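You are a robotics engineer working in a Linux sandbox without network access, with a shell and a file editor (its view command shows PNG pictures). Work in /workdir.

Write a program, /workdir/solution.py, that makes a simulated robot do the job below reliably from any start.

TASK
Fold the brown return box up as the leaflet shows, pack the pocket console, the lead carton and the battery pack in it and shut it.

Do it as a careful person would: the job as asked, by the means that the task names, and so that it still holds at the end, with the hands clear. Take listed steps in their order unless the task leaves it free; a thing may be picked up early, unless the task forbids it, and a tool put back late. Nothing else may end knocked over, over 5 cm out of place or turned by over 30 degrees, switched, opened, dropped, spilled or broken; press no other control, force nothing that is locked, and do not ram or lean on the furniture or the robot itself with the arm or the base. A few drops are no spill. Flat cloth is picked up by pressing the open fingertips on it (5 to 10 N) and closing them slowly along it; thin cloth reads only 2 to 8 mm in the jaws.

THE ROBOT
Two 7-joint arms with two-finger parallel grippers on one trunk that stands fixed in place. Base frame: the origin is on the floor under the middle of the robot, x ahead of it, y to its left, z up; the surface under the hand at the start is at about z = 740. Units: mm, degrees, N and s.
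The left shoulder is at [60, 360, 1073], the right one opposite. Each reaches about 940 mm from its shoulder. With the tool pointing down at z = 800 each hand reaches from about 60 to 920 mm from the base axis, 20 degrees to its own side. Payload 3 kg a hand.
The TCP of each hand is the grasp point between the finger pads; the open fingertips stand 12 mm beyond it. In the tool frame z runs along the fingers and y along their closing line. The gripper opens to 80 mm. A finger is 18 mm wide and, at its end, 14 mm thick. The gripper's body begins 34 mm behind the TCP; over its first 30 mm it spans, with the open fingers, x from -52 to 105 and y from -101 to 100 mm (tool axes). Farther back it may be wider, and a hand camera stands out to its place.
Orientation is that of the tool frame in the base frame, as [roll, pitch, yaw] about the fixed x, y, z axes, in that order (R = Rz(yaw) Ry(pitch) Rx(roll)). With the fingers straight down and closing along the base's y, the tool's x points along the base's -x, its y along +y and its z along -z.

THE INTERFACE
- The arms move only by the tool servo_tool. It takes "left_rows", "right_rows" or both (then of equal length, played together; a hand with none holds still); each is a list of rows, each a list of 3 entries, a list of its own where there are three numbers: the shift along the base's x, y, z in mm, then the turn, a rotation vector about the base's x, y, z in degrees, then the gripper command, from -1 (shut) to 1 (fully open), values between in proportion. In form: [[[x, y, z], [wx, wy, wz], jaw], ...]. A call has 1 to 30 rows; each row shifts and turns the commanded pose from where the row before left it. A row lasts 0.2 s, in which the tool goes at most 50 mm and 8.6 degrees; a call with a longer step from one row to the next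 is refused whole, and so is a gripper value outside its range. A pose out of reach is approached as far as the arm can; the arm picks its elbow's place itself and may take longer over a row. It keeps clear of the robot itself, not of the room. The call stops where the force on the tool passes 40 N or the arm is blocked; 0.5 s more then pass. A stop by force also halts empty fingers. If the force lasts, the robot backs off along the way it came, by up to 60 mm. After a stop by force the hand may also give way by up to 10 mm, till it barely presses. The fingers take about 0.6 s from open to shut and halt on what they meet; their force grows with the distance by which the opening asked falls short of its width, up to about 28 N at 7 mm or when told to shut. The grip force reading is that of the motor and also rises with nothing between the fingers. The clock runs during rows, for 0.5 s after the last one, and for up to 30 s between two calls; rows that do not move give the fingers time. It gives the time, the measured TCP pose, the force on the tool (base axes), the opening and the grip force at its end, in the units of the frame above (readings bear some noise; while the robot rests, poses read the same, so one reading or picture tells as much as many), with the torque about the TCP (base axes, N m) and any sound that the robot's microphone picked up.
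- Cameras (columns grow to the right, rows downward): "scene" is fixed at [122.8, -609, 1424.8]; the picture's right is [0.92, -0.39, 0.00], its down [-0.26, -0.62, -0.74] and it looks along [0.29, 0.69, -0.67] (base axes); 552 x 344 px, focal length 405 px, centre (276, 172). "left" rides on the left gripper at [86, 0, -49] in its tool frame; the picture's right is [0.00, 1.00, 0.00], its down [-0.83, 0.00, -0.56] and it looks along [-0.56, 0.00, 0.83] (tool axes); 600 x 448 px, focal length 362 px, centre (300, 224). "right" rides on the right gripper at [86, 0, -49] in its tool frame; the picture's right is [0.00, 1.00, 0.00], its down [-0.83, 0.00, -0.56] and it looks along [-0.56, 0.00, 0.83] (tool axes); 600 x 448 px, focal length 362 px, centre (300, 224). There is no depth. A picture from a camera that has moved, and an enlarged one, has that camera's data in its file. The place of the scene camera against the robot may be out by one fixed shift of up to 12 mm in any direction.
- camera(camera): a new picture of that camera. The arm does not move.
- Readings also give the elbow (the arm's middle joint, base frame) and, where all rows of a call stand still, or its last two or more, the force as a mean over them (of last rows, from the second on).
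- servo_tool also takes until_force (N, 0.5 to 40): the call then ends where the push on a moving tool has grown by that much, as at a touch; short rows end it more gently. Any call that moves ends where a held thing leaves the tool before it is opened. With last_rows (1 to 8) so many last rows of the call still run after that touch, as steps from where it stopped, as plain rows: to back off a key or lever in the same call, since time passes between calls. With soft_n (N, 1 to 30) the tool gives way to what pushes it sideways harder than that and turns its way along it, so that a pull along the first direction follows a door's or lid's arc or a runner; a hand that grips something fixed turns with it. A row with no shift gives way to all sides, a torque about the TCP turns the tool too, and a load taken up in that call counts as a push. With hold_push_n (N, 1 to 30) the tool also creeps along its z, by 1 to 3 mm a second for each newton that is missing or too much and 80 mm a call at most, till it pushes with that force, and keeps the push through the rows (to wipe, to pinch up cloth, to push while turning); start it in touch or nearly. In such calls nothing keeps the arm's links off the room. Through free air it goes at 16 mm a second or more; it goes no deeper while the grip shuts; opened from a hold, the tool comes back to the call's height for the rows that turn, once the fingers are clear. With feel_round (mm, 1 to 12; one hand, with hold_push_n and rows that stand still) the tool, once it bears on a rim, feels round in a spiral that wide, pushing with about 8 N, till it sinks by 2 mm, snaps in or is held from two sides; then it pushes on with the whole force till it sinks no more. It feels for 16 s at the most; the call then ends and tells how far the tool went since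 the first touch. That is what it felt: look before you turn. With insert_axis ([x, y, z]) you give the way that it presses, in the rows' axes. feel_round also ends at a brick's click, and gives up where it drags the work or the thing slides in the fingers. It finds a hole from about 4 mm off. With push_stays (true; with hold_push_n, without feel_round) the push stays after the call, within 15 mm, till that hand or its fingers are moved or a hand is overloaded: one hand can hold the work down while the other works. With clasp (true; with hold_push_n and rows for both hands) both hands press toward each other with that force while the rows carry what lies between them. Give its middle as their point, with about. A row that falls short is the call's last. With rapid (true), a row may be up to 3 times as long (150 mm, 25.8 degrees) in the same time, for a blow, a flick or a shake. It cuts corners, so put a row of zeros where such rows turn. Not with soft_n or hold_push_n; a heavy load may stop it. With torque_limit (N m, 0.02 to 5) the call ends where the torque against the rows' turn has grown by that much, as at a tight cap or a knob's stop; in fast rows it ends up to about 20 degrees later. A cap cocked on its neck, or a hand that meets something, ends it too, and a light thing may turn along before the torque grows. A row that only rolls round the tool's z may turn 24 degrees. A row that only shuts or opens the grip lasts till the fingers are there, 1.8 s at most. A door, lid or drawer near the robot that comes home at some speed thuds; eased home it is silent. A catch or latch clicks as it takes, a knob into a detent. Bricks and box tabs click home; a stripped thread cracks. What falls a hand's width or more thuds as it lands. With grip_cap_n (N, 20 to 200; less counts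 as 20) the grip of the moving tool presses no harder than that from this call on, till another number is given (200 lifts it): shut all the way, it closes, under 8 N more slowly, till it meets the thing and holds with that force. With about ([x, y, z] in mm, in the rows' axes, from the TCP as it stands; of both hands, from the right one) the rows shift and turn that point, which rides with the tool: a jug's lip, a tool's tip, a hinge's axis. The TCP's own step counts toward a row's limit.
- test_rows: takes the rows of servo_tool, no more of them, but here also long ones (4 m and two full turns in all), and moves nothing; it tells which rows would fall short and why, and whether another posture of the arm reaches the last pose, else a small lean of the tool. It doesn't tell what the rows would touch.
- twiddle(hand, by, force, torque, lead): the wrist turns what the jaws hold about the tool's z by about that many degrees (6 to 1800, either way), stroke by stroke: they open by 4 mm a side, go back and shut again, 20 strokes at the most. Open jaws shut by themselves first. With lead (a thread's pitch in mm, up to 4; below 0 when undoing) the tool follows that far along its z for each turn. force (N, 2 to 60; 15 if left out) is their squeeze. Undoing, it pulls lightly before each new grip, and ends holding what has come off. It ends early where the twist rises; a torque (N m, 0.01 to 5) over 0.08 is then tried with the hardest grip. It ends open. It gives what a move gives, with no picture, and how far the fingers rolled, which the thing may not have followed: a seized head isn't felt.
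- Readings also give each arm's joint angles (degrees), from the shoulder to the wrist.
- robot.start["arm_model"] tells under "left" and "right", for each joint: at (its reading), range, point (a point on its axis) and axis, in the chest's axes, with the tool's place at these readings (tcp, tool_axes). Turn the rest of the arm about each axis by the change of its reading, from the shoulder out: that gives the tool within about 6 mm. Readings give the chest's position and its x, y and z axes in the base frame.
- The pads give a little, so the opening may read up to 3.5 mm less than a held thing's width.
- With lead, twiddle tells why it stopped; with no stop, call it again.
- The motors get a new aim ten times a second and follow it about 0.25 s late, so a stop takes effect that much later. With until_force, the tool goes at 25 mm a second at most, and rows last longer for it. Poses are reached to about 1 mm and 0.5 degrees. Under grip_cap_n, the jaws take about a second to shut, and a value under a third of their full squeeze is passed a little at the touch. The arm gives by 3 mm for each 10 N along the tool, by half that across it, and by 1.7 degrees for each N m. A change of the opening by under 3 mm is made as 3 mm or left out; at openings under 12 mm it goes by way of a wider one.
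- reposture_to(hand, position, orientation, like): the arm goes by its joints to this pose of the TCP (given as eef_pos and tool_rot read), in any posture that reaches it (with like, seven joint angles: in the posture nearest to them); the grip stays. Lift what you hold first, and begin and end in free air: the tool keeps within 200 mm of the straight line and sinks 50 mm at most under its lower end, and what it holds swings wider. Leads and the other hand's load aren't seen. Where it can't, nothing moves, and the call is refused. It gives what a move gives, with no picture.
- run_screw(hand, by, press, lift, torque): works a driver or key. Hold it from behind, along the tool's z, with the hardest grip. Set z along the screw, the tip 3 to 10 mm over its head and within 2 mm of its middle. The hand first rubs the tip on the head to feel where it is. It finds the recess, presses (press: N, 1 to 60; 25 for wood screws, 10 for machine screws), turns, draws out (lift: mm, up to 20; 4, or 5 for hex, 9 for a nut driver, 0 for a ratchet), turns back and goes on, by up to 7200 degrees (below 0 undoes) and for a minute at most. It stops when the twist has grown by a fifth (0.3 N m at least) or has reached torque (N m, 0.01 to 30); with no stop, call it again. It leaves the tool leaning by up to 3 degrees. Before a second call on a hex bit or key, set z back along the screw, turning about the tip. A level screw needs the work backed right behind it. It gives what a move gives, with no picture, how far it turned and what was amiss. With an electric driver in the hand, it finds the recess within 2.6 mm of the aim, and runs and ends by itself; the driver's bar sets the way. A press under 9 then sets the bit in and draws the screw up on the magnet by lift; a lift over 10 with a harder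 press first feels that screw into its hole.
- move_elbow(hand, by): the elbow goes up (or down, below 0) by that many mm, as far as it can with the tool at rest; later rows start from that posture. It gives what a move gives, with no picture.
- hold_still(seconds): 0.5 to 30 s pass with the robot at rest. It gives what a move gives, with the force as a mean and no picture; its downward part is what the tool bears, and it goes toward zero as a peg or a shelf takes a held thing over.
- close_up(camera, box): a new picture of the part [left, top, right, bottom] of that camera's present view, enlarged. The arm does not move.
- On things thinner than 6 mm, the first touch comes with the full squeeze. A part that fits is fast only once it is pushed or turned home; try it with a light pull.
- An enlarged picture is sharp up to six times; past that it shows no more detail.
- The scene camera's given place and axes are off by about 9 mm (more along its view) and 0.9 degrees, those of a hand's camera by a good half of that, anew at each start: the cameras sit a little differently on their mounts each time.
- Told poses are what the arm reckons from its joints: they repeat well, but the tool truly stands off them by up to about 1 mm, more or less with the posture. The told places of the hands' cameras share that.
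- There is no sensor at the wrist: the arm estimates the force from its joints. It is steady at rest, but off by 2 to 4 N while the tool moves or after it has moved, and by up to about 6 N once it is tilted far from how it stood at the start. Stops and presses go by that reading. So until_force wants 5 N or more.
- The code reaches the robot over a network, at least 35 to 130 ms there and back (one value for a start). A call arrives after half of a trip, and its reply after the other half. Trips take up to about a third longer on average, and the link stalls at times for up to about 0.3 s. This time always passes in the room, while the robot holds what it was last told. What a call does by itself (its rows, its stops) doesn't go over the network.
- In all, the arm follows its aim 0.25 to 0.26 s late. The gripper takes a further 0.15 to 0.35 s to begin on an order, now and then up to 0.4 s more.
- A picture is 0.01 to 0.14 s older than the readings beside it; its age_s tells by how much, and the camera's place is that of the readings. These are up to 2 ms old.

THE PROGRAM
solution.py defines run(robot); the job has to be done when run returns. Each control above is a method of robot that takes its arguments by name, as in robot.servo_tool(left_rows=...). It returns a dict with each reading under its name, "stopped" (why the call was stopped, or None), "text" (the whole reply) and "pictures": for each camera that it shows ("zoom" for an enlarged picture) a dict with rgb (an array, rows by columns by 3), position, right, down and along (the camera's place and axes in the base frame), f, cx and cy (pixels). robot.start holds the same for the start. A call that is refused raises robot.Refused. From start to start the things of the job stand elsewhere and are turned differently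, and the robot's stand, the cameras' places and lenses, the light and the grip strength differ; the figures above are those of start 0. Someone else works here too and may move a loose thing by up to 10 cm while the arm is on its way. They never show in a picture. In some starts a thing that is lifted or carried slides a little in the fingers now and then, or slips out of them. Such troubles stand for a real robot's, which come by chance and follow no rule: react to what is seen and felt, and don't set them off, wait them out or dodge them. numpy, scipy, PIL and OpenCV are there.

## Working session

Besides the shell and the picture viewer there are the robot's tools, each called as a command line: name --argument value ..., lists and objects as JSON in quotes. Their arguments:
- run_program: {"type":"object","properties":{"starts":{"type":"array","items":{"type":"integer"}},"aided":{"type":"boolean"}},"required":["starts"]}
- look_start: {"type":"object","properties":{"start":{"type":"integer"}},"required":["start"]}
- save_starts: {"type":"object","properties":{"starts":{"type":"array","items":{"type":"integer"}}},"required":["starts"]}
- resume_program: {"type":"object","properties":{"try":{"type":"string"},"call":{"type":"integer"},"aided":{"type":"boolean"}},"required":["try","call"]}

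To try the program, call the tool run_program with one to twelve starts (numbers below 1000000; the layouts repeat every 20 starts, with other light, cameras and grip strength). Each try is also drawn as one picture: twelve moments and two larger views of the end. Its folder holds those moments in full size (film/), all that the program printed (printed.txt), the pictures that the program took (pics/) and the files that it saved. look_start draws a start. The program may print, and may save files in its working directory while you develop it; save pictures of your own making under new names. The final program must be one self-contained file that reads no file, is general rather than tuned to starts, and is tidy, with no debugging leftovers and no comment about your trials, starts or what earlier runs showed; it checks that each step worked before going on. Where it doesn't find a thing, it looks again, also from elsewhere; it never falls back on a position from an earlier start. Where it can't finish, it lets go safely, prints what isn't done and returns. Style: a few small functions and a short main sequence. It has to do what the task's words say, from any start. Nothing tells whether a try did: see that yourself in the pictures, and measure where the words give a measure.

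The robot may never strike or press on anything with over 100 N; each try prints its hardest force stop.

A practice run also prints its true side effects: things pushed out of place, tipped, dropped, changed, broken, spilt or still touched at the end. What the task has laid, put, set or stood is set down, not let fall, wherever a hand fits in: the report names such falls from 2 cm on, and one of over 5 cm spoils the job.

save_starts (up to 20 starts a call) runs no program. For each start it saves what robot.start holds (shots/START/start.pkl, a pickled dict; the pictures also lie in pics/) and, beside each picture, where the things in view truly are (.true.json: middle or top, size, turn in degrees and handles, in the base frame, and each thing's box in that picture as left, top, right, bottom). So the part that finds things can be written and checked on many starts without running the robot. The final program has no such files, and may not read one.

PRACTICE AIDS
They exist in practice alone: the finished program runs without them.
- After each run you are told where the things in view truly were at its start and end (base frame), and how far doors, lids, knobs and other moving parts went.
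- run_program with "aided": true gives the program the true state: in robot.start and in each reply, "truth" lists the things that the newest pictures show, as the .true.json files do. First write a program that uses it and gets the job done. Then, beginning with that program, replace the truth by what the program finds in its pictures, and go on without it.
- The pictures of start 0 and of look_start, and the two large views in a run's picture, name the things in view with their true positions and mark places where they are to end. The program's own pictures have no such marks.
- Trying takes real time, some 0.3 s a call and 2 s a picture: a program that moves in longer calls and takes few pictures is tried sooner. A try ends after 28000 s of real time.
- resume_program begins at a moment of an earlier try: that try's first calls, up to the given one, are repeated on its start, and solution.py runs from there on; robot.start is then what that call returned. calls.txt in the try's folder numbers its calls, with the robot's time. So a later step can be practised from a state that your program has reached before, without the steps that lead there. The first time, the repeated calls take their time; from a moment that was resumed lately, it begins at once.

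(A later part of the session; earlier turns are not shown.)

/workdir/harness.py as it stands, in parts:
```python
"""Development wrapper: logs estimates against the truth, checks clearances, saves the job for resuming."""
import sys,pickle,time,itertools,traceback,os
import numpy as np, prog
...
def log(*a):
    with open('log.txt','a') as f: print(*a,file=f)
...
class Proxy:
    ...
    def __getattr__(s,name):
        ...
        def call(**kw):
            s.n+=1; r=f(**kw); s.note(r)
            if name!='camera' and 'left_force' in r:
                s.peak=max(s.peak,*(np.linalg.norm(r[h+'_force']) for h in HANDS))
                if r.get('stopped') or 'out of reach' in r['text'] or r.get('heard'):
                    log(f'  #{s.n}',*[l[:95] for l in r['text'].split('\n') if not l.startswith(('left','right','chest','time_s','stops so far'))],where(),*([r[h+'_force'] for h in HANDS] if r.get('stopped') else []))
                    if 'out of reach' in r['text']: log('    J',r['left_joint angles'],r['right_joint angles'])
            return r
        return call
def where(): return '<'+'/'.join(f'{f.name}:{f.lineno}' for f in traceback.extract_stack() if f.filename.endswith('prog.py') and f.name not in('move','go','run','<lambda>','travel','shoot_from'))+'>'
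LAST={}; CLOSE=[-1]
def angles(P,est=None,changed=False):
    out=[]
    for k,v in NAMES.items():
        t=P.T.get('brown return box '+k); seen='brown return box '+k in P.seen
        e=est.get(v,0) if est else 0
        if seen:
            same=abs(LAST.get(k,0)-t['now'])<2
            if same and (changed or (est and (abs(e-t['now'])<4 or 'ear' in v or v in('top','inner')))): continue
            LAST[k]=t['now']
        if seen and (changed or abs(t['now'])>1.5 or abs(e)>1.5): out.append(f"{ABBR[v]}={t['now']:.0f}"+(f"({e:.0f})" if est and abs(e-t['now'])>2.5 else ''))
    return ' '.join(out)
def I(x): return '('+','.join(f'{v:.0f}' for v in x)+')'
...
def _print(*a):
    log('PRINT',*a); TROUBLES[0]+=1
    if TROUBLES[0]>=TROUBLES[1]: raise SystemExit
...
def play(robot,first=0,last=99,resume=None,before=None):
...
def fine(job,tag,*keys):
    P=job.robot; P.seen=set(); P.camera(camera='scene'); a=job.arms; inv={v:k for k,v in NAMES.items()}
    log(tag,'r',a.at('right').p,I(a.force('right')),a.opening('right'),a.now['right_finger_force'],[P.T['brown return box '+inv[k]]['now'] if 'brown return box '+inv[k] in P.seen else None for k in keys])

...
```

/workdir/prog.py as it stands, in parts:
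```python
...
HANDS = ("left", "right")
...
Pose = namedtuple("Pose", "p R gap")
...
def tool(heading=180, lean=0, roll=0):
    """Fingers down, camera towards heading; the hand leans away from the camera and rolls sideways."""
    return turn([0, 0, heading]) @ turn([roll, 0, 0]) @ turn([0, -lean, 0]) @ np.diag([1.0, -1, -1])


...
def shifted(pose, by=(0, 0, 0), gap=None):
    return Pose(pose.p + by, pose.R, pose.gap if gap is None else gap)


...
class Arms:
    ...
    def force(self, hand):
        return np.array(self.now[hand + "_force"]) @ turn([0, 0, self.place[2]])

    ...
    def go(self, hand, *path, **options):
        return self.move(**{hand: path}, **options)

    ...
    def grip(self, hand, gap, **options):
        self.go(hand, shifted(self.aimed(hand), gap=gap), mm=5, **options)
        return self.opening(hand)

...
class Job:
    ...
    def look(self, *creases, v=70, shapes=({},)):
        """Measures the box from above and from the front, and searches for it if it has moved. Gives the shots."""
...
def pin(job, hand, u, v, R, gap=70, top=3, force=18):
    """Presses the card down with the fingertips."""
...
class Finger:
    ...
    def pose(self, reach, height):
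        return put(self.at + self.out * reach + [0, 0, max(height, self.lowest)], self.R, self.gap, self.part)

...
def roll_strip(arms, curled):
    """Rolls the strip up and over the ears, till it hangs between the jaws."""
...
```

run_program --starts '[0,1,2,3]' --aided true

```text
start 0: the program ran to its end; ended at 954 s after 518 calls; force stops 4, the hardest at 43 N; side effects: none; picture: runs/081_start0/film.png
truly, at the start (base frame, mm): brown return box middle [416.0, 124.0, 741.0], turned -13.0 degrees; pocket console middle [365.0, -288.0, 757.0], turned -9.0 degrees; brown return box inside top [417.0, 126.0, 743.0], turned -13.0 degrees; lead carton middle [384.0, -200.0, 758.0], turned -16.0 degrees; battery pack middle [403.0, -117.0, 756.0], turned -6.0 degrees; box leaflet middle [769.0, 80.0, 873.0], turned -90.0 degrees; order board middle [382.0, -209.0, 744.0], turned -12.0 degrees; brown return box right back ear middle [558.0, 196.0, 741.0], turned to 0.0 degrees (shut 90.0, open 0.0); brown return box right lid wing middle [570.0, 297.0, 741.0], turned to 0.0 degrees (shut 90.0, open 0.0); brown return box right side middle [536.0, 97.0, 741.0], turned to 0.0 degrees (shut 90.0, open 0.0); brown return box back wall middle [439.0, 224.0, 741.0], turned to -0.0 degrees (shut 90.0, open 0.0); brown return box lid middle [460.0, 318.0, 741.0], turned to 0.0 degrees (shut 90.0, open 0.0); brown return box inner wall middle [381.0, -32.0, 741.0], turned to -0.0 degrees (shut 90.0, open 0.0); brown return box right front ear middle [513.0, -3.0, 741.0], turned to -0.0 degrees (shut 90.0, open 0.0); brown return box wall top middle [388.0, -4.0, 741.0], turned to -0.0 degrees (shut 90.0, open 0.0); yellow cloth middle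 [749.0, -363.0, 766.0], its own corners [[750.0, -381.0, 741.0], [741.0, -258.0, 741.0], [727.0, -443.0, 755.0], [770.0, -477.0, 741.0]], 20% lying open
truly, at the end (base frame, mm): brown return box middle [477.0, 301.0, 742.0], turned -11.0 degrees; pocket console middle [365.0, -288.0, 757.0], turned -9.0 degrees; brown return box inside top [477.0, 303.0, 743.0], turned -11.0 degrees; lead carton middle [384.0, -200.0, 758.0], turned -16.0 degrees; battery pack middle [403.0, -117.0, 756.0], turned -6.0 degrees; brown return box wall top middle [456.0, 196.0, 785.0], turned to 41.2 degrees (shut 90.0, open 0.0); brown return box inner wall middle [461.0, 220.0, 795.0], turned to 70.8 degrees (shut 90.0, open 0.0); brown return box front wall middle [459.0, 211.0, 762.0], turned to 52.2 degrees (shut 90.0, open 0.0); brown return box left front ear middle [395.0, 240.0, 768.0], turned to 85.5 degrees (shut 90.0, open 0.0); brown return box right front ear middle [529.0, 214.0, 768.0], turned to 86.1 degrees (shut 90.0, open 0.0); brown return box left back ear middle [424.0, 390.0, 768.0], turned to 82.3 degrees (shut 90.0, open 0.0); brown return box right back ear middle [559.0, 364.0, 768.0], turned to 82.5 degrees (shut 90.0, open 0.0); brown return box left side middle [381.0, 320.0, 767.0], turned to 87.6 degrees (shut 90.0, open 0.0); brown return box right side middle [572.0, 283.0, 767.0], turned to 88.4 degrees (shut 90.0, open 0.0); brown return box back wall middle [496.0, 402.0, 742.0], turned to -0.0 degrees (shut 90.0, open 0.0); brown return box lid middle [515.0, 497.0, 741.0], turned to 0.0 degrees (shut 90.0, open 0.0)
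truly, parts that move: brown return box right back ear turns from 90 (shut) to 0 (open) degrees: 0 at the start, -55 to 145.1 on the way, 82.5 at the end; brown return box right lid wing turns from 90 (shut) to 0 (open) degrees: 0 at the start, 0 to 0.3 on the way, 0.3 at the end; brown return box right side turns from 90 (shut) to 0 (open) degrees: 0 at the start, 0 to 154.3 on the way, 88.4 at the end; brown return box back wall turns from 90 (shut) to 0 (open) degrees: -0 at the start, -0.8 to 1.7 on the way, -0 at the end; brown return box lid turns from 90 (shut) to 0 (open) degrees: 0 at the start, -0.3 to 0.5 on the way, 0 at the end; brown return box inner wall turns from 90 (shut) to 0 (open) degrees: -0 at the start, -0 to 119.4 on the way, 70.8 at the end; brown return box right front ear turns from 90 (shut) to 0 (open) degrees: -0 at the start, -57.2 to 144.8 on the way, 86.1 at the end; brown return box wall top turns from 90 (shut) to 0 (open) degrees: -0 at the start, -0.1 to 72.7 on the way, 41.2 at the end

start 1: the program ran to its end; ended at 505 s after 248 calls; force stops 6, the hardest at 44 N; side effects: none; picture: runs/081_start1/film.png
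truly, at the start (base frame, mm): brown return box middle [436.0, 36.0, 741.0], turned 3.0 degrees; pocket console middle [572.0, -422.0, 757.0], turned -9.0 degrees; brown return box inside top [436.0, 38.0, 743.0], turned 3.0 degrees; lead carton middle [590.0, -334.0, 758.0], turned -16.0 degrees; battery pack middle [608.0, -251.0, 756.0], turned -6.0 degrees; order board middle [588.0, -344.0, 744.0], turned -12.0 degrees; brown return box back wall middle [431.0, 139.0, 741.0], turned to -0.0 degrees (shut 90.0, open 0.0); brown return box left side middle [314.0, 30.0, 741.0], turned to -0.0 degrees (shut 90.0, open 0.0); brown return box front wall middle [441.0, -66.0, 741.0], turned to -0.0 degrees (shut 90.0, open 0.0); brown return box left back ear middle [309.0, 132.0, 741.0], turned to 0.0 degrees (shut 90.0, open 0.0); brown return box wall top middle [443.0, -95.0, 741.0], turned to -0.0 degrees (shut 90.0, open 0.0); brown return box left front ear middle [319.0, -72.0, 741.0], turned to -0.0 degrees (shut 90.0, open 0.0); brown return box right side middle [558.0, 43.0, 741.0], turned to 0.0 degrees (shut 90.0, open 0.0); brown return box inner wall middle [444.0, -123.0, 741.0], turned to -0.0 degrees (shut 90.0, open 0.0); brown return box right back ear middle [553.0, 144.0, 741.0], turned to 0.0 degrees (shut 90.0, open 0.0); brown return box right front ear middle [563.0, -60.0, 741.0], turned to -0.0 degrees (shut 90.0, open 0.0)
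truly, at the end (base frame, mm): brown return box middle [449.0, 37.0, 742.0], turned -2.0 degrees; pocket console middle [572.0, -422.0, 757.0], turned -9.0 degrees; brown return box inside top [449.0, 38.0, 743.0], turned -2.0 degrees; lead carton middle [590.0, -334.0, 758.0], turned -16.0 degrees; battery pack middle [608.0, -251.0, 756.0], turned -6.0 degrees; brown return box inner wall middle [446.0, -50.0, 795.0], turned to 70.0 degrees (shut 90.0, open 0.0); brown return box wall top middle [445.0, -74.0, 783.0], turned to 42.1 degrees (shut 90.0, open 0.0); brown return box left front ear middle [378.0, -37.0, 768.0], turned to 84.6 degrees (shut 90.0, open 0.0); brown return box front wall middle [446.0, -57.0, 761.0], turned to 48.4 degrees (shut 90.0, open 0.0); brown return box left side middle [352.0, 40.0, 767.0], turned to 87.2 degrees (shut 90.0, open 0.0); brown return box right front ear middle [515.0, -41.0, 768.0], turned to 85.4 degrees (shut 90.0, open 0.0); brown return box left back ear middle [383.0, 116.0, 768.0], turned to 82.7 degrees (shut 90.0, open 0.0); brown return box right side middle [547.0, 33.0, 767.0], turned to 88.1 degrees (shut 90.0, open 0.0); brown return box right back ear middle [521.0, 110.0, 768.0], turned to 83.7 degrees (shut 90.0, open 0.0); brown return box lid middle [456.0, 236.0, 741.0], turned to 0.0 degrees (shut 90.0, open 0.0); brown return box back wall middle [453.0, 139.0, 741.0], turned to -0.0 degrees (shut 90.0, open 0.0)
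truly, parts that move: brown return box back wall turns from 90 (shut) to 0 (open) degrees: -0 at the start, -1.1 to 0.1 on the way, -0 at the end; brown return box left side turns from 90 (shut) to 0 (open) degrees: -0 at the start, -0 to 147.2 on the way, 87.2 at the end; brown return box front wall turns from 90 (shut) to 0 (open) degrees: -0 at the start, -0.3 to 90.6 on the way, 48.4 at the end; brown return box left back ear turns from 90 (shut) to 0 (open) degrees: 0 at the start, -26.3 to 145.1 on the way, 82.7 at the end; brown return box wall top turns from 90 (shut) to 0 (open) degrees: -0 at the start, -0.2 to 73.4 on the way, 42.1 at the end; brown return box left front ear turns from 90 (shut) to 0 (open) degrees: -0 at the start, -26 to 145.1 on the way, 84.6 at the end; brown return box right side turns from 90 (shut) to 0 (open) degrees: 0 at the start, 0 to 153.6 on the way, 88.1 at the end; brown return box inner wall turns from 90 (shut) to 0 (open) degrees: -0 at the start, -0 to 118.4 on the way, 70 at the end

start 2: the program ran to its end; ended at 934 s after 504 calls; force stops 9, the hardest at 41 N; side effects: none; picture: runs/081_start2/film.png
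truly, at the start (base frame, mm): brown return box middle [587.0, 222.0, 741.0], turned 57.0 degrees; pocket console middle [600.0, -65.0, 757.0], turned 177.0 degrees; brown return box inside top [586.0, 223.0, 743.0], turned 57.0 degrees; lead carton middle [591.0, -155.0, 758.0], turned 170.0 degrees; battery pack middle [581.0, -239.0, 756.0], turned 180.0 degrees; brown return box back wall middle [502.0, 278.0, 741.0], turned to -0.0 degrees (shut 90.0, open 0.0); brown return box lid middle [421.0, 331.0, 741.0], turned to -0.0 degrees (shut 90.0, open 0.0); brown return box right back ear middle [569.0, 380.0, 741.0], turned to 0.0 degrees (shut 90.0, open 0.0); brown return box left back ear middle [435.0, 176.0, 741.0], turned to 0.0 degrees (shut 90.0, open 0.0); order board middle [592.0, -145.0, 744.0], turned 174.0 degrees; brown return box right lid wing middle [479.0, 426.0, 741.0], turned to 0.0 degrees (shut 90.0, open 0.0); brown return box left lid wing middle [357.0, 240.0, 741.0], turned to 0.0 degrees (shut 90.0, open 0.0); brown return box right side middle [654.0, 324.0, 741.0], turned to -0.0 degrees (shut 90.0, open 0.0); brown return box left side middle [520.0, 120.0, 741.0], turned to 0.0 degrees (shut 90.0, open 0.0); brown return box lid flap middle [343.0, 382.0, 741.0], turned to 0.0 degrees (shut 90.0, open 0.0); brown return box front wall middle [673.0, 166.0, 741.0], turned to -0.0 degrees (shut 90.0, open 0.0)
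truly, at the end (base frame, mm): brown return box middle [548.0, 233.0, 742.0], turned 4.0 degrees; pocket console middle [600.0, -65.0, 757.0], turned 177.0 degrees; brown return box inside top [548.0, 234.0, 743.0], turned 4.0 degrees; lead carton middle [591.0, -155.0, 758.0], turned 170.0 degrees; battery pack middle [581.0, -239.0, 756.0], turned 180.0 degrees; brown return box inner wall middle [554.0, 149.0, 796.0], turned to 70.9 degrees (shut 90.0, open 0.0); brown return box wall top middle [555.0, 125.0, 785.0], turned to 40.2 degrees (shut 90.0, open 0.0); brown return box front wall middle [554.0, 140.0, 762.0], turned to 51.4 degrees (shut 90.0, open 0.0); brown return box left front ear middle [485.0, 152.0, 768.0], turned to 85.1 degrees (shut 90.0, open 0.0); brown return box right front ear middle [621.0, 163.0, 767.0], turned to 86.6 degrees (shut 90.0, open 0.0); brown return box left back ear middle [473.0, 304.0, 768.0], turned to 83.0 degrees (shut 90.0, open 0.0); brown return box right back ear middle [611.0, 315.0, 767.0], turned to 81.1 degrees (shut 90.0, open 0.0); brown return box left side middle [450.0, 226.0, 767.0], turned to 87.1 degrees (shut 90.0, open 0.0); brown return box right side middle [644.0, 240.0, 767.0], turned to 89.0 degrees (shut 90.0, open 0.0); brown return box back wall middle [540.0, 335.0, 742.0], turned to 0.2 degrees (shut 90.0, open 0.0); order board middle [592.0, -145.0, 744.0], turned 174.0 degrees
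truly, parts that move: brown return box back wall turns from 90 (shut) to 0 (open) degrees: -0 at the start, -2.3 to 3.3 on the way, 0.2 at the end; brown return box lid turns from 90 (shut) to 0 (open) degrees: -0 at the start, -0.2 to 1.7 on the way, -0.2 at the end; brown return box right back ear turns from 90 (shut) to 0 (open) degrees: 0 at the start, -55.2 to 145.2 on the way, 81.1 at the end; brown return box left back ear turns from 90 (shut) to 0 (open) degrees: 0 at the start, -25.5 to 145 on the way, 83 at the end; brown return box right lid wing turns from 90 (shut) to 0 (open) degrees: 0 at the start, 0 to 0.4 on the way, 0.3 at the end; brown return box left lid wing turns from 90 (shut) to 0 (open) degrees: 0 at the start, 0 to 0.9 on the way, 0.9 at the end; brown return box right side turns from 90 (shut) to 0 (open) degrees: -0 at the start, -0 to 154.1 on the way, 89 at the end; brown return box left side turns from 90 (shut) to 0 (open) degrees: 0 at the start, 0 to 146.9 on the way, 87.1 at the end

start 3: the program ran to its end; ended at 586 s after 298 calls; force stops 0; side effects: parcel lid is still touched; picture: runs/081_start3/film.png
truly, at the start (base frame, mm): brown return box middle [619.0, 244.0, 741.0], turned 4.0 degrees; pocket console middle [619.0, -87.0, 757.0], turned -141.0 degrees; brown return box inside top [619.0, 246.0, 743.0], turned 4.0 degrees; lead carton middle [671.0, -160.0, 758.0], turned -148.0 degrees; battery pack middle [721.0, -229.0, 756.0], turned -138.0 degrees; brown return box left side middle [497.0, 236.0, 741.0], turned to 0.0 degrees (shut 90.0, open 0.0); brown return box left front ear middle [504.0, 134.0, 741.0], turned to -0.0 degrees (shut 90.0, open 0.0); brown return box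 left back ear middle [491.0, 338.0, 741.0], turned to 0.0 degrees (shut 90.0, open 0.0); brown return box front wall middle [626.0, 142.0, 741.0], turned to -0.0 degrees (shut 90.0, open 0.0); brown return box back wall middle [613.0, 346.0, 741.0], turned to -0.0 degrees (shut 90.0, open 0.0); order board middle [665.0, -152.0, 744.0], turned -144.0 degrees; brown return box wall top middle [628.0, 113.0, 741.0], turned to -0.0 degrees (shut 90.0, open 0.0); brown return box inner wall middle [630.0, 85.0, 741.0], turned to -0.0 degrees (shut 90.0, open 0.0); brown return box right side middle [741.0, 252.0, 741.0], turned to 0.0 degrees (shut 90.0, open 0.0); brown return box left lid wing middle [495.0, 439.0, 741.0], turned to 0.0 degrees (shut 90.0, open 0.0); brown return box lid middle [607.0, 443.0, 741.0], turned to 0.0 degrees (shut 90.0, open 0.0)
truly, at the end (base frame, mm): brown return box middle [567.0, 87.0, 742.0], turned 6.0 degrees; pocket console middle [619.0, -87.0, 757.0], turned -141.0 degrees; brown return box inside top [567.0, 89.0, 743.0], turned 6.0 degrees; lead carton middle [671.0, -160.0, 758.0], turned -148.0 degrees; battery pack middle [721.0, -229.0, 756.0], turned -138.0 degrees; brown return box lid middle [545.0, 285.0, 741.0], turned to 0.0 degrees (shut 90.0, open 0.0); brown return box right lid wing middle [656.0, 300.0, 742.0], turned to 0.5 degrees (shut 90.0, open 0.0); brown return box lid flap middle [537.0, 368.0, 759.0], turned to 55.0 degrees (shut 90.0, open 0.0); brown return box back wall middle [556.0, 189.0, 742.0], turned to -0.0 degrees (shut 90.0, open 0.0); brown return box left back ear middle [490.0, 156.0, 768.0], turned to 82.6 degrees (shut 90.0, open 0.0); brown return box left lid wing middle [434.0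, 276.0, 742.0], turned to 0.0 degrees (shut 90.0, open 0.0); brown return box right back ear middle [627.0, 170.0, 768.0], turned to 83.4 degrees (shut 90.0, open 0.0); brown return box left side middle [470.0, 77.0, 767.0], turned to 88.8 degrees (shut 90.0, open 0.0); brown return box right side middle [663.0, 97.0, 767.0], turned to 88.9 degrees (shut 90.0, open 0.0); brown return box left front ear middle [507.0, 7.0, 768.0], turned to 89.6 degrees (shut 90.0, open 0.0); brown return box wall top middle [575.0, 14.0, 793.0], turned to 82.4 degrees (shut 90.0, open 0.0)
truly, parts that move: brown return box left side turns from 90 (shut) to 0 (open) degrees: 0 at the start, 0 to 147 on the way, 88.8 at the end; brown return box left front ear turns from 90 (shut) to 0 (open) degrees: -0 at the start, -25.4 to 145.2 on the way, 89.6 at the end; brown return box left back ear turns from 90 (shut) to 0 (open) degrees: 0 at the start, -25.7 to 144.8 on the way, 82.6 at the end; brown return box front wall turns from 90 (shut) to 0 (open) degrees: -0 at the start, -1.1 to 90.6 on the way, 89.5 at the end; brown return box back wall turns from 90 (shut) to 0 (open) degrees: -0 at the start, -1.3 to 0.3 on the way, -0 at the end; brown return box wall top turns from 90 (shut) to 0 (open) degrees: -0 at the start, -0.1 to 83.7 on the way, 82.4 at the end; brown return box inner wall turns from 90 (shut) to 0 (open) degrees: -0 at the start, -0 to 110.1 on the way, 96.7 at the end; brown return box right side turns from 90 (shut) to 0 (open) degrees: 0 at the start, 0 to 154.3 on the way, 88.9 at the end
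```

```bash
cd /workdir; ./ll 4
```

```text
#### 081_start0
|=0 @0|#19 t26 survey (416,125,-13) F3 
=1 @19|#28 t45  (465,267,-12) F11 
=2 @28|#51 t85  (468,267,-11) F23 ns=30|#72 t123  (466,269,-10) F22 ns=17|#94 t162  (466,270,-9) F23 fs=34|  #100 stopped in row 14 (left hand): the force on the tool passed its limit at 40 N (the readings are <fold_sides:747/stand_up:734/overbend:683> [-0.2, 2.3, 0.0] [0.0, -|PRINT Looking again: a move was stopped: stopped in row 14 (left hand): the force on the tool passed its limit at 40 N (the readings are from after the stop); the command|#109 t186  (466,271,-9) F22 |#125 t222  (467,272,-9) F24 fs=91 ffe=-31(0) fbe=-29(0)|#143 t264  (467,271,-9) F19 ns=87 nfe=-11(0) nbe=-11(0)
=3 @143|#162 t312  (467,272,-9) F14 nbe=84 fbe=84(81)|#182 t363  (467,273,-9) F17 nfe=84(101) ffe=84(88)
=4 @182|#199 t397  (468,275,-9) F22 top=29(14) inner=4(18)|  #211 stopped in row 8 (right hand): the held thing left the tool; the commanded pose is now the meas <fold_front_wall:862/roll_strip:828> [0.4, 1.1, 0.5] [1.3, -0.5, 4.|  #213 stopped in row 2 (right hand): the held thing left the tool; the commanded pose is now the meas <fold_front_wall:862/roll_strip:829> [0.2, 1.5, 1.0] [-0.3, 0.9, 3.|  #253 stopped in row 1 (left hand): the force on the tool passed its limit at 40 N (the readings are  <fold_front_wall:863/seat_tabs:838> [0.1, 0.3, -0.7] [2.2, -0.1, -0|#265 t517  (470,280,-9) F38 fs=88(92) ffe=86 nbe=82(86) front=52 top=41 inner=67|  #276 stopped in row 4 (left hand): the force on the tool passed its limit at 40 N (the readings are  <fold_front_wall:863/seat_tabs:838> [0.2, 1.7, 1.9] [-0.1, 1.7, 1.8|#327 t624  (472,286,-10) F38 inner=69(62)|  #338 stopped in row 3 (right hand): the held thing left the tool; the commanded pose is now the meas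 <fold_front_wall:862/roll_strip:829> [0.0, 0.4, 4.0] [2.3, 1.0, 1.2|#390 t734  (473,291,-10) F37 |#453 t842  (475,295,-11) F36 |  #464 stopped in row 7 (right hand): the held thing left the tool; the commanded pose is now the meas <fold_front_wall:862/roll_strip:828> [-0.6, 0.9, 1.0] [1.8, -0.3, -|  #472 stopped in row 1 (left hand): the force on the tool passed its limit at 43 N (the readings are  <fold_front_wall:863/seat_tabs:838> [-1.1, 0.6, 0.4] [1.1, 1.2, 0.7|#518 t953  (476,302,-11) F36 |FAILED the front wall's tabs have not clicked home|
#### 081_start1
|=0 @0|#17 t24 survey (437,36,3) F4 
=1 @17|#25 t41  (437,37,-3) F11 
=2 @25|#46 t80  (439,38,-3) F22 ns=32|#67 t118  (439,38,-2) F21 ns=24 fs=33|#82 t153  (439,37,-2) F22 fs=91 ffe=-28(0) fbe=-28(0)|#99 t195  (441,36,-2) F16 ns=87 nfe=-11(0) nbe=-11(0)
=3 @99|#121 t246  (441,36,-2) F17 nbe=84(74) fbe=84(81)|#143 t299  (442,36,-2) F21 nfe=84(75) ffe=84(93)
=4 @143|#160 t333  (446,37,-3) F21 top=31(22)|  #174 stopped in row 3 (right hand): the held thing left the tool; the commanded pose is now the meas <fold_front_wall:862/roll_strip:829> [-1.0, 0.9, 2.7] [-0.9, -0.7, |  #191 stopped in row 12 (right hand): the force on the tool passed its limit at 42 N (the readings ar <fold_front_wall:863/seat_tabs:845> [-2.2, 1.9, 4.3] [3.0, -4.0, 2.|  #192 stopped in row 12 (right hand): the force on the tool passed its limit at 44 N (the readings ar <fold_front_wall:863/seat_tabs:845> [-1.2, 0.7, 4.4] [-1.0, -3.8, 5|  #193 stopped in row 5 (right hand): the held thing left the tool; the commanded pose is now the meas <fold_front_wall:863/seat_tabs:845> [-1.5, 0.7, 4.9] [2.4, -2.6, 2.|  #196 stopped in row 1 (left hand): the force on the tool passed its limit at 40 N (the readings are  <fold_front_wall:863/seat_tabs:838> [-1.4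, 0.4, 5.0] [1.3, -1.4, -2|  #209 stopped in row 12 (right hand): the force on the tool passed its limit at 43 N (the readings ar <fold_front_wall:863/seat_tabs:845> [-1.1, 1.9, 6.4] [2.2, -1.4, 3.|  #210 stopped in row 12 (right hand): the force on the tool passed its limit at 42 N (the readings ar <fold_front_wall:863/seat_tabs:845> [-1.8, 1.7, 6.9] [-0.3, -2.6, 6|  #211 stopped in row 5 (right hand): the held thing left the tool; the commanded pose is now the meas <fold_front_wall:863/seat_tabs:845> [-1.8, 0.0, 5.3] [-0.4, 0.3, -0|#234 t472  (447,35,-2) F38 fs=89(92) ffe=86 nbe=81(74) front=52 top=42(49) inner=70(62)|  #244 <fold_front_wall:862/roll_strip:828>|    J [15.3, 28.7, 9.2, 137.0, 96.4, 37.5, 19.6] [163.3, -57.3, -111.7, 129.3, 97.7, -33.3, -71.3]|PRINT Looking again: the right hand fell short|  #245 stopped in row 4 (left hand): the force on the tool passed its limit at 43 N (the readings are  <fold_front_wall:857/recovering:1122/let_go:1134> [-1.3, 1.4, 0.1] |  #248 <fold_front_wall:865/look:478>|    J [4.7, -13.7, 0.0, 148.5, 52.1, 61.2, 51.9] [163.9, -27.6, -118.0, 119.0, 164.7, -32.5, -126.6]|#248 t505  (447,35,-2) err[-1.9 -2.4  0.3] F25 nbe=83(74) front=48(51)|FAILED the right hand fell short|
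#### 081_start2
|=0 @0|#17 t23 survey (588,222,57) F3 
=1 @17|#25 t42  (572,218,14) F11 |#33 t59  (557,220,1) F11 |#41 t75  (542,223,-4) F10 
=2 @41|#63 t113  (544,225,-4) F23 ns=31|#84 t151  (546,226,-3) F22 ns=19 fs=35|#101 t189  (546,227,-3) F20 fs=91 ffe=-30(0) fbe=-29(0)|#119 t231  (547,227,-3) F17 ns=87 nfe=-10(0) nbe=-10(0)
=3 @119|#139 t278  (547,226,-3) F15 nbe=84(81) fbe=84(79)|#157 t327  (548,227,-3) F17 nfe=84(78) ffe=84(90)
=4 @157|#174 t362  (551,228,-3) F23 top=31(17)|  #195 stopped in row 1 (left hand): the force on the tool passed its limit at 40 N (the readings are  <fold_front_wall:863/seat_tabs:838> [1.1, 0.0, -0.5] [-0.3, 0.9, 0.|  #208 stopped in row 1 (left hand): the force on the tool passed its limit at 40 N (the readings are  <fold_front_wall:863/seat_tabs:838> [-0.6, -0.2, 1.4] [-0.7, -0.6, |  #215 stopped in row 5 (right hand): the held thing left the tool; the commanded pose is now the meas <fold_front_wall:863/seat_tabs:846> [-0.8, -0.2, 2.2] [0.2, -0.3, 0|  #223 stopped in row 5 (right hand): the held thing left the tool; the commanded pose is now the meas <fold_front_wall:863/seat_tabs:846> [0.6, 0.4, 0.9] [-0.4, -2.4, -0|  #230 stopped in row 12 (left hand): the force on the tool passed its limit at 40 N (the readings are <fold_front_wall:863/seat_tabs:845> [-1.9, -0.2, 2.1] [0.5, -0.1, 0|  #231 stopped in row 10 (left hand): the force on the tool passed its limit at 41 N (the readings are <fold_front_wall:863/seat_tabs:845> [-1.6, -0.4, 1.4] [0.2, 1.0, 0.|#246 t493  (547,222,-3) F32 fs=89(92) ffe=86 front=52 top=40(47) inner=71(63)|  #259 stopped in row 3 (right hand): the held thing left the tool; the commanded pose is now the meas <fold_front_wall:862/roll_strip:829> [-1.4, 0.0, 0.2] [0.9, 0.1, 1.|#311 t604  (547,227,-2) F35 |  #319 stopped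 in row 4 (right hand): the held thing left the tool; the commanded pose is now the meas <fold_front_wall:862/roll_strip:825> [0.2, -1.3, -1.3] [2.1, 0.8, -|  #325 stopped in row 3 (left hand): the force on the tool passed its limit at 40 N (the readings are  <fold_front_wall:863/seat_tabs:838> [-0.1, -1.5, -2.8] [-0.5, -1.0,|  #331 stopped in row 1 (left hand): the force on the tool passed its limit at 40 N (the readings are  <fold_front_wall:863/seat_tabs:838> [-0.5, 0.3, -1.6] [1.4, 0.0, 1.|  #337 stopped in row 1 (left hand): the force on the tool passed its limit at 40 N (the readings are  <fold_front_wall:863/seat_tabs:838> [0.1, -0.2, -0.3] [-0.1, 0.5, 0|  #366 stopped in row 1 (left hand): the force on the tool passed its limit at 40 N (the readings are  <fold_front_wall:863/seat_tabs:838> [0.4, -0.1, -0.4] [-0.8, -0.6, |#378 t717  (549,224,-0) F33 nbe=82|  #388 stopped in row 3 (right hand): the held thing left the tool; the commanded pose is now the meas <fold_front_wall:862/roll_strip:829> [-1.7, 0.0, 0.7] [0.3, 0.3, -0|#440 t827  (550,226,1) F35 |  #447 stopped in row 4 (right hand): the held thing left the tool; the commanded pose is now the meas <fold_front_wall:862/roll_strip:825> [1.3, -0.5, 1.1] [0.6, -0.2, -|  #463 stopped in row 1 (left hand): the force on the tool passed its limit at 40 N (the readings are  <fold_front_wall:863/seat_tabs:838> [1.7, -0.3, -0.4] [-1.5, 1.4, 1|#504 t934  (548,232,4) F37 fbe=81|FAILED the front wall's tabs have not clicked home|
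#### 081_start3
|=0 @0|#17 t22 survey (620,243,4) F3 
=1 @17|#25 t39  (591,218,-8) F8 |#33 t54  (582,217,-10) F9 |#43 t72  (581,218,-11) F10 
=2 @43|#67 t110  (584,219,-10) F22 ns=32|#87 t148  (584,219,-10) F21 ns=21 fs=34|#103 t185  (585,219,-10) F20 fs=91 ffe=-30(0) fbe=-29(0)|#120 t226  (585,219,-10) F15 ns=87 nfe=-10(0) nbe=-11(0)
=3 @120|#140 t274  (586,219,-10) F15 nbe=84(76) fbe=84|#160 t325  (588,220,-10) F17 nfe=84(88) ffe=84(89)
=4 @160|#178 t358  (590,222,-10) F22 top=30(19)|  #192 stopped in row 3 (right hand): the held thing left the tool; the commanded pose is now the meas <fold_front_wall:862/roll_strip:829> [-0.6, 0.8, 2.0] [-0.2, -1.6, |  #209 heard: click, click <fold_front_wall:863/seat_tabs:845>|#216 t431  (593,223,-9) err[2.2 0.5 0.6] F30 ns=89 fs=89(92) nfe=90(86) ffe=90(86) front=90 top=84(88) inner=95(92)
=5 @216|#226 t451  (566,87,6) err[2.2 0.4 0.1] F2 
=6 @226|#256 t510  (569,87,7) err[ 2.1 -0.1  0.6] F24 flap=55
=7 @256|  #261 <fold_wings:893/stand_up:731/pry_up:673/catch_edge:660>|    J [-26.7, 36.2, 26.9, 128.7, 14.4, 17.7, 78.3] [56.6, 33.8, 1.2, 102.9, 9.4, 35.7, -45.1]|PRINT Looking again: the right hand fell short|  #262 <fold_wings:893/stand_up:725/recovering:1122/let_go:1134>|    J [-26.7, 36.3, 26.9, 128.7, 14.4, 17.7, 78.3] [56.5, 33.7, 1.3, 102.9, 9.5, 35.8, -45.2]|#269 t533  (569,87,6) err[2.  0.3 0.4] F22 |  #273 <fold_wings:893/stand_up:731/pry_up:673/catch_edge:660>|    J [-26.0, 36.1, 26.3, 128.3, 15.2, 18.4, 77.4] [57.6, 34.0, 0.0, 102.5, 10.7, 36.0, -45.8]|PRINT Looking again: the right hand fell short|  #274 <fold_wings:893/stand_up:725/recovering:1122/let_go:1134>|    J [-26.0, 36.1, 26.2, 128.3, 15.2, 18.4, 77.4] [57.7, 32.9, 0.0, 102.6, 10.4, 37.0, -45.4]|#281 t555  (569,87,7) err[2.  0.3 0.5] F22 |  #285 <fold_wings:893/stand_up:731/pry_up:673/catch_edge:660>|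    J [-25.1, 35.9, 25.6, 128.4, 16.2, 18.3, 77.0] [58.6, 33.8, -1.3, 102.7, 11.7, 36.2, -46.9]|PRINT Looking again: the right hand fell short|  #286 <fold_wings:893/stand_up:725/recovering:1122/let_go:1134>|    J [-25.1, 35.9, 25.6, 128.4, 16.2, 18.3, 77.0] [58.6, 33.4, -1.2, 102.9, 11.7, 36.3, -47.0]|#293 t576  (569,87,7) err[2.3 0.2 0.5] F22 |  #297 <fold_wings:893/stand_up:731/pry_up:673/catch_edge:660>|    J [-23.5, 35.4, 24.2, 128.3, 18.6, 18.4, 75.2] [59.3, 33.8, -2.1, 102.6, 12.4, 36.4, -47.1]|PRINT Looking again: the right hand fell short|#298 gave up l:(51,228,17) F(-3,-1,19) o30 r:(-133,149,135) F(2,-1,0) o0  (-2,0)|
```

```bash
cd /workdir; python3 - <<'E'
p='harness.py'; s=open(p).read()
s=s.replace("""log(f'  #{s.n}',*[l[:95] for l in r['text'].split('\\n') if not l.startswith(('left','right','chest','time_s','stops so far'))],where(),*([r[h+'_force'] for h in HANDS] if r.get('stopped') else []))
                    if 'out of reach' in r['text']: log('    J',r['left_joint angles'],r['right_joint angles'])""",
"""txt=' '.join(l for l in r['text'].split('\\n') if 'out of reach' in l or not l.startswith(('left','right','chest','time_s','stops so far')))
                    for x,y in ((r'stopped in row \\d+ \\((.)\\w+ hand\\): ',r'\\1:'),(r'the force on the tool passed its limit at (\\d+) N \\(.*?\\)',r'JOLT\\1'),(r'; the commanded pose.*',''),('the held thing left the tool','left-tool'),('the force on the tool changed by as much as was asked','touch'),(r' hand out of reach, approached as far as the arm can: rows? [-\\d, ]*',' SHORT ')): txt=re.sub(x,y,txt)
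                    if 'touch' not in txt and not('left-tool' in txt and 'roll_strip' in where()): log(f' #{s.n}',txt[:130],where())
                    if 'out of reach' in r['text']: log(' J',I(r['left_joint angles']),I(r['right_joint angles']))""")
s=s.replace("import sys,pickle","import re,sys,pickle")
s=s.replace("'travel','shoot_from'))+'>'","'travel','shoot_from','recovering','stand_up') and not f.name.startswith('fold_') or f.name in('fold_ear','fold_back_wall','fold_flap'))+'>'").replace("if f.filename.endswith('prog.py') and f.name not in(","if f.filename.endswith('prog.py') and f.name not in(")
s=s.replace("log('PRINT',*a);","log('PRINT',' '.join(map(str,a))[:90]);")
s=s.replace("and 'ear' in v or","and 'ear' in v or").replace("if seen and (changed or abs(t['now'])>1.5 or abs(e)>1.5):","if seen and (changed or abs(t['now'])>1.5 or abs(e)>1.5) and not(' ear' in v and est and (t['now']<5 or 78<t['now']<92)):")
s=s.replace("or 'ear' in v or v in","or ' ear' in v or v in")
open(p,'w').write(s)
E
cat > solution.py <<'E'
import sys; sys.path.insert(0,'/workdir')
from harness import *
import harness
def run(robot):
    K=('front','top','inner')
    def test(job):
        a=job.arms; job.look(*K)
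        pin(job, "left", 0, 66, tool(-90, 45), gap=28); log(a.force('left'))
        roll_strip(a,False); fine(job,'rolled',*K); log('call',job.robot.n)
        def astride(height, gap, roll=0): return Pose(np.array([-50, -73, height]), tool(180, 0, roll), gap)
        for stroke in range(3):
            a.go("right", astride(25, 0), mm=1.5); a.grip('right',0); fine(job,'sq',*K)
            a.go("right", astride(24, 0, 8), mm=1.5, deg=1.5); fine(job,' roll',*K)
            a.grip("right", 17); fine(job,' open',*K)
            a.go("right", astride(25, 17), mm=4, deg=4)
        for z in (20,14,9):
            a.go("right", shifted(astride(z, 17), (0, 3*(20-z)/11, 0)), mm=1.5); fine(job,f'palm{z}',*K)
        a.go("right", astride(26, 17), mm=4); fine(job,'up',*K); log(a.force('left'))
    play(robot,4,4,'081_start1',test)
E
```

```text
(no output)
```

resume_program --try "081_start1" --call 160 --aided true

```text
start 1: the program ran to its end; ended at 406 s after 56 calls; force stops 0; side effects: parcel is still touched; parcel inner is still touched; picture: runs/082_start1/film.png
truly, at the start (base frame, mm): brown return box middle [436.0, 36.0, 741.0], turned 3.0 degrees; pocket console middle [572.0, -422.0, 757.0], turned -9.0 degrees; brown return box inside top [436.0, 38.0, 743.0], turned 3.0 degrees; lead carton middle [590.0, -334.0, 758.0], turned -16.0 degrees; battery pack middle [608.0, -251.0, 756.0], turned -6.0 degrees; order board middle [588.0, -344.0, 744.0], turned -12.0 degrees; brown return box back wall middle [431.0, 139.0, 741.0], turned to -0.0 degrees (shut 90.0, open 0.0); brown return box left side middle [314.0, 30.0, 741.0], turned to -0.0 degrees (shut 90.0, open 0.0); brown return box front wall middle [441.0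, -66.0, 741.0], turned to -0.0 degrees (shut 90.0, open 0.0); brown return box left back ear middle [309.0, 132.0, 741.0], turned to 0.0 degrees (shut 90.0, open 0.0); brown return box wall top middle [443.0, -95.0, 741.0], turned to -0.0 degrees (shut 90.0, open 0.0); brown return box left front ear middle [319.0, -72.0, 741.0], turned to -0.0 degrees (shut 90.0, open 0.0); brown return box right side middle [558.0, 43.0, 741.0], turned to 0.0 degrees (shut 90.0, open 0.0); brown return box inner wall middle [444.0, -123.0, 741.0], turned to -0.0 degrees (shut 90.0, open 0.0); brown return box right back ear middle [553.0, 144.0, 741.0], turned to 0.0 degrees (shut 90.0, open 0.0); brown return box right front ear middle [563.0, -60.0, 741.0], turned to -0.0 degrees (shut 90.0, open 0.0)
truly, at the end (base frame, mm): brown return box middle [449.0, 37.0, 741.0], turned -3.0 degrees; pocket console middle [572.0, -422.0, 757.0], turned -9.0 degrees; brown return box inside top [449.0, 39.0, 743.0], turned -3.0 degrees; lead carton middle [590.0, -334.0, 758.0], turned -16.0 degrees; battery pack middle [608.0, -251.0, 756.0], turned -6.0 degrees; brown return box left front ear middle [377.0, -32.0, 768.0], turned to 89.6 degrees (shut 90.0, open 0.0); brown return box back wall middle [454.0, 140.0, 741.0], turned to 0.0 degrees (shut 90.0, open 0.0); brown return box front wall middle [445.0, -39.0, 767.0], turned to 89.5 degrees (shut 90.0, open 0.0); brown return box inner wall middle [446.0, -30.0, 770.0], turned to 104.4 degrees (shut 90.0, open 0.0); brown return box wall top middle [445.0, -36.0, 794.0], turned to 69.6 degrees (shut 90.0, open 0.0); brown return box left back ear middle [384.0, 117.0, 768.0], turned to 83.8 degrees (shut 90.0, open 0.0); brown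 return box right back ear middle [522.0, 110.0, 768.0], turned to 84.3 degrees (shut 90.0, open 0.0); brown return box left side middle [352.0, 42.0, 767.0], turned to 88.3 degrees (shut 90.0, open 0.0); brown return box right side middle [546.0, 33.0, 767.0], turned to 88.5 degrees (shut 90.0, open 0.0); brown return box right front ear middle [513.0, -39.0, 768.0], turned to 89.6 degrees (shut 90.0, open 0.0); brown return box lid middle [459.0, 237.0, 741.0], turned to -0.0 degrees (shut 90.0, open 0.0)
truly, parts that move: brown return box back wall turns from 90 (shut) to 0 (open) degrees: -0 at the start, -1.1 to 0.1 on the way, 0 at the end; brown return box left side turns from 90 (shut) to 0 (open) degrees: -0 at the start, -0 to 147.2 on the way, 88.3 at the end; brown return box front wall turns from 90 (shut) to 0 (open) degrees: -0 at the start, -0.3 to 90.5 on the way, 89.5 at the end; brown return box left back ear turns from 90 (shut) to 0 (open) degrees: 0 at the start, -26.3 to 145.1 on the way, 83.8 at the end; brown return box wall top turns from 90 (shut) to 0 (open) degrees: -0 at the start, -0.2 to 73.5 on the way, 69.6 at the end; brown return box left front ear turns from 90 (shut) to 0 (open) degrees: -0 at the start, -26 to 145.1 on the way, 89.6 at the end; brown return box right side turns from 90 (shut) to 0 (open) degrees: 0 at the start, 0 to 153.6 on the way, 88.5 at the end; brown return box inner wall turns from 90 (shut) to 0 (open) degrees: -0 at the start, -0 to 112 on the way, 104.4 at the end
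```

```bash
cd /workdir; ./l 190 90;  tail -3 $(ls -d runs/* | tail -1)/printed.txt
```

```text
/workdir/runs/082_start1
#150 t339  look (446,37,-3) F4 ns=85 fs=91 top=31(16)
[-6.6  2.4 25.5]
rolled r [-50.3 -66.6  32.7] (1,1,-0) 22.8 4.5 [88.5, 70.2, 89.2]
call 167
sq r [-50.2 -72.2  31.5] (-5,1,14) 9.4 17.8 [90.0, 69.7, 110.3]
 roll r [-49.8 -71.8  30.9] (-4,-4,18) 10.8 21.0 [90.5, 70.4, 109.7]
 open r [-50.3 -71.5  30.9] (1,3,-1) 17.8 0.9 [89.5, 67.1, 106.3]
sq r [-49.4 -72.8  24.7] (-1,2,-0) 9.1 25.0 [90.0, 69.9, 110.2]
 roll r [-49.5 -72.6  25.2] (0,-1,1) 10.5 25.2 [90.5, 71.0, 109.2]
 open r [-50.2 -73.1  24.4] (0,-1,0) 17.1 1.1 [89.8, 67.9, 109.3]
sq r [-49.9 -72.9  24.6] (2,-1,-2) 9.1 25.2 [90.1, 68.0, 112.0]
 roll r [-49.6 -72.9  24.8] (-3,2,-1) 10.5 25.2 [90.4, 69.5, 110.6]
 open r [-50.  -72.1  24.9] (-1,2,-1) 17.8 0.8 [89.7, 66.7, 108.3]
palm20 r [-49.9 -72.5  22.4] (-1,1,7) 17.8 0.6 [89.5, 68.0, 105.8]
palm14 r [-49.6 -71.5  22. ] (-5,-5,22) 17.5 0.0 [90.1, 70.4, 102.9]
palm9 r [-49.4 -71.   22.2] (-8,-10,35) 17.5 0.1 [90.5, 69.8, 103.5]
up r [-50.  -73.   25.1] (0,3,-3) 17.8 1.4 [89.5, 69.7, 104.4]
[-0.2  0.9 24. ]
== 4 end at call 199
```

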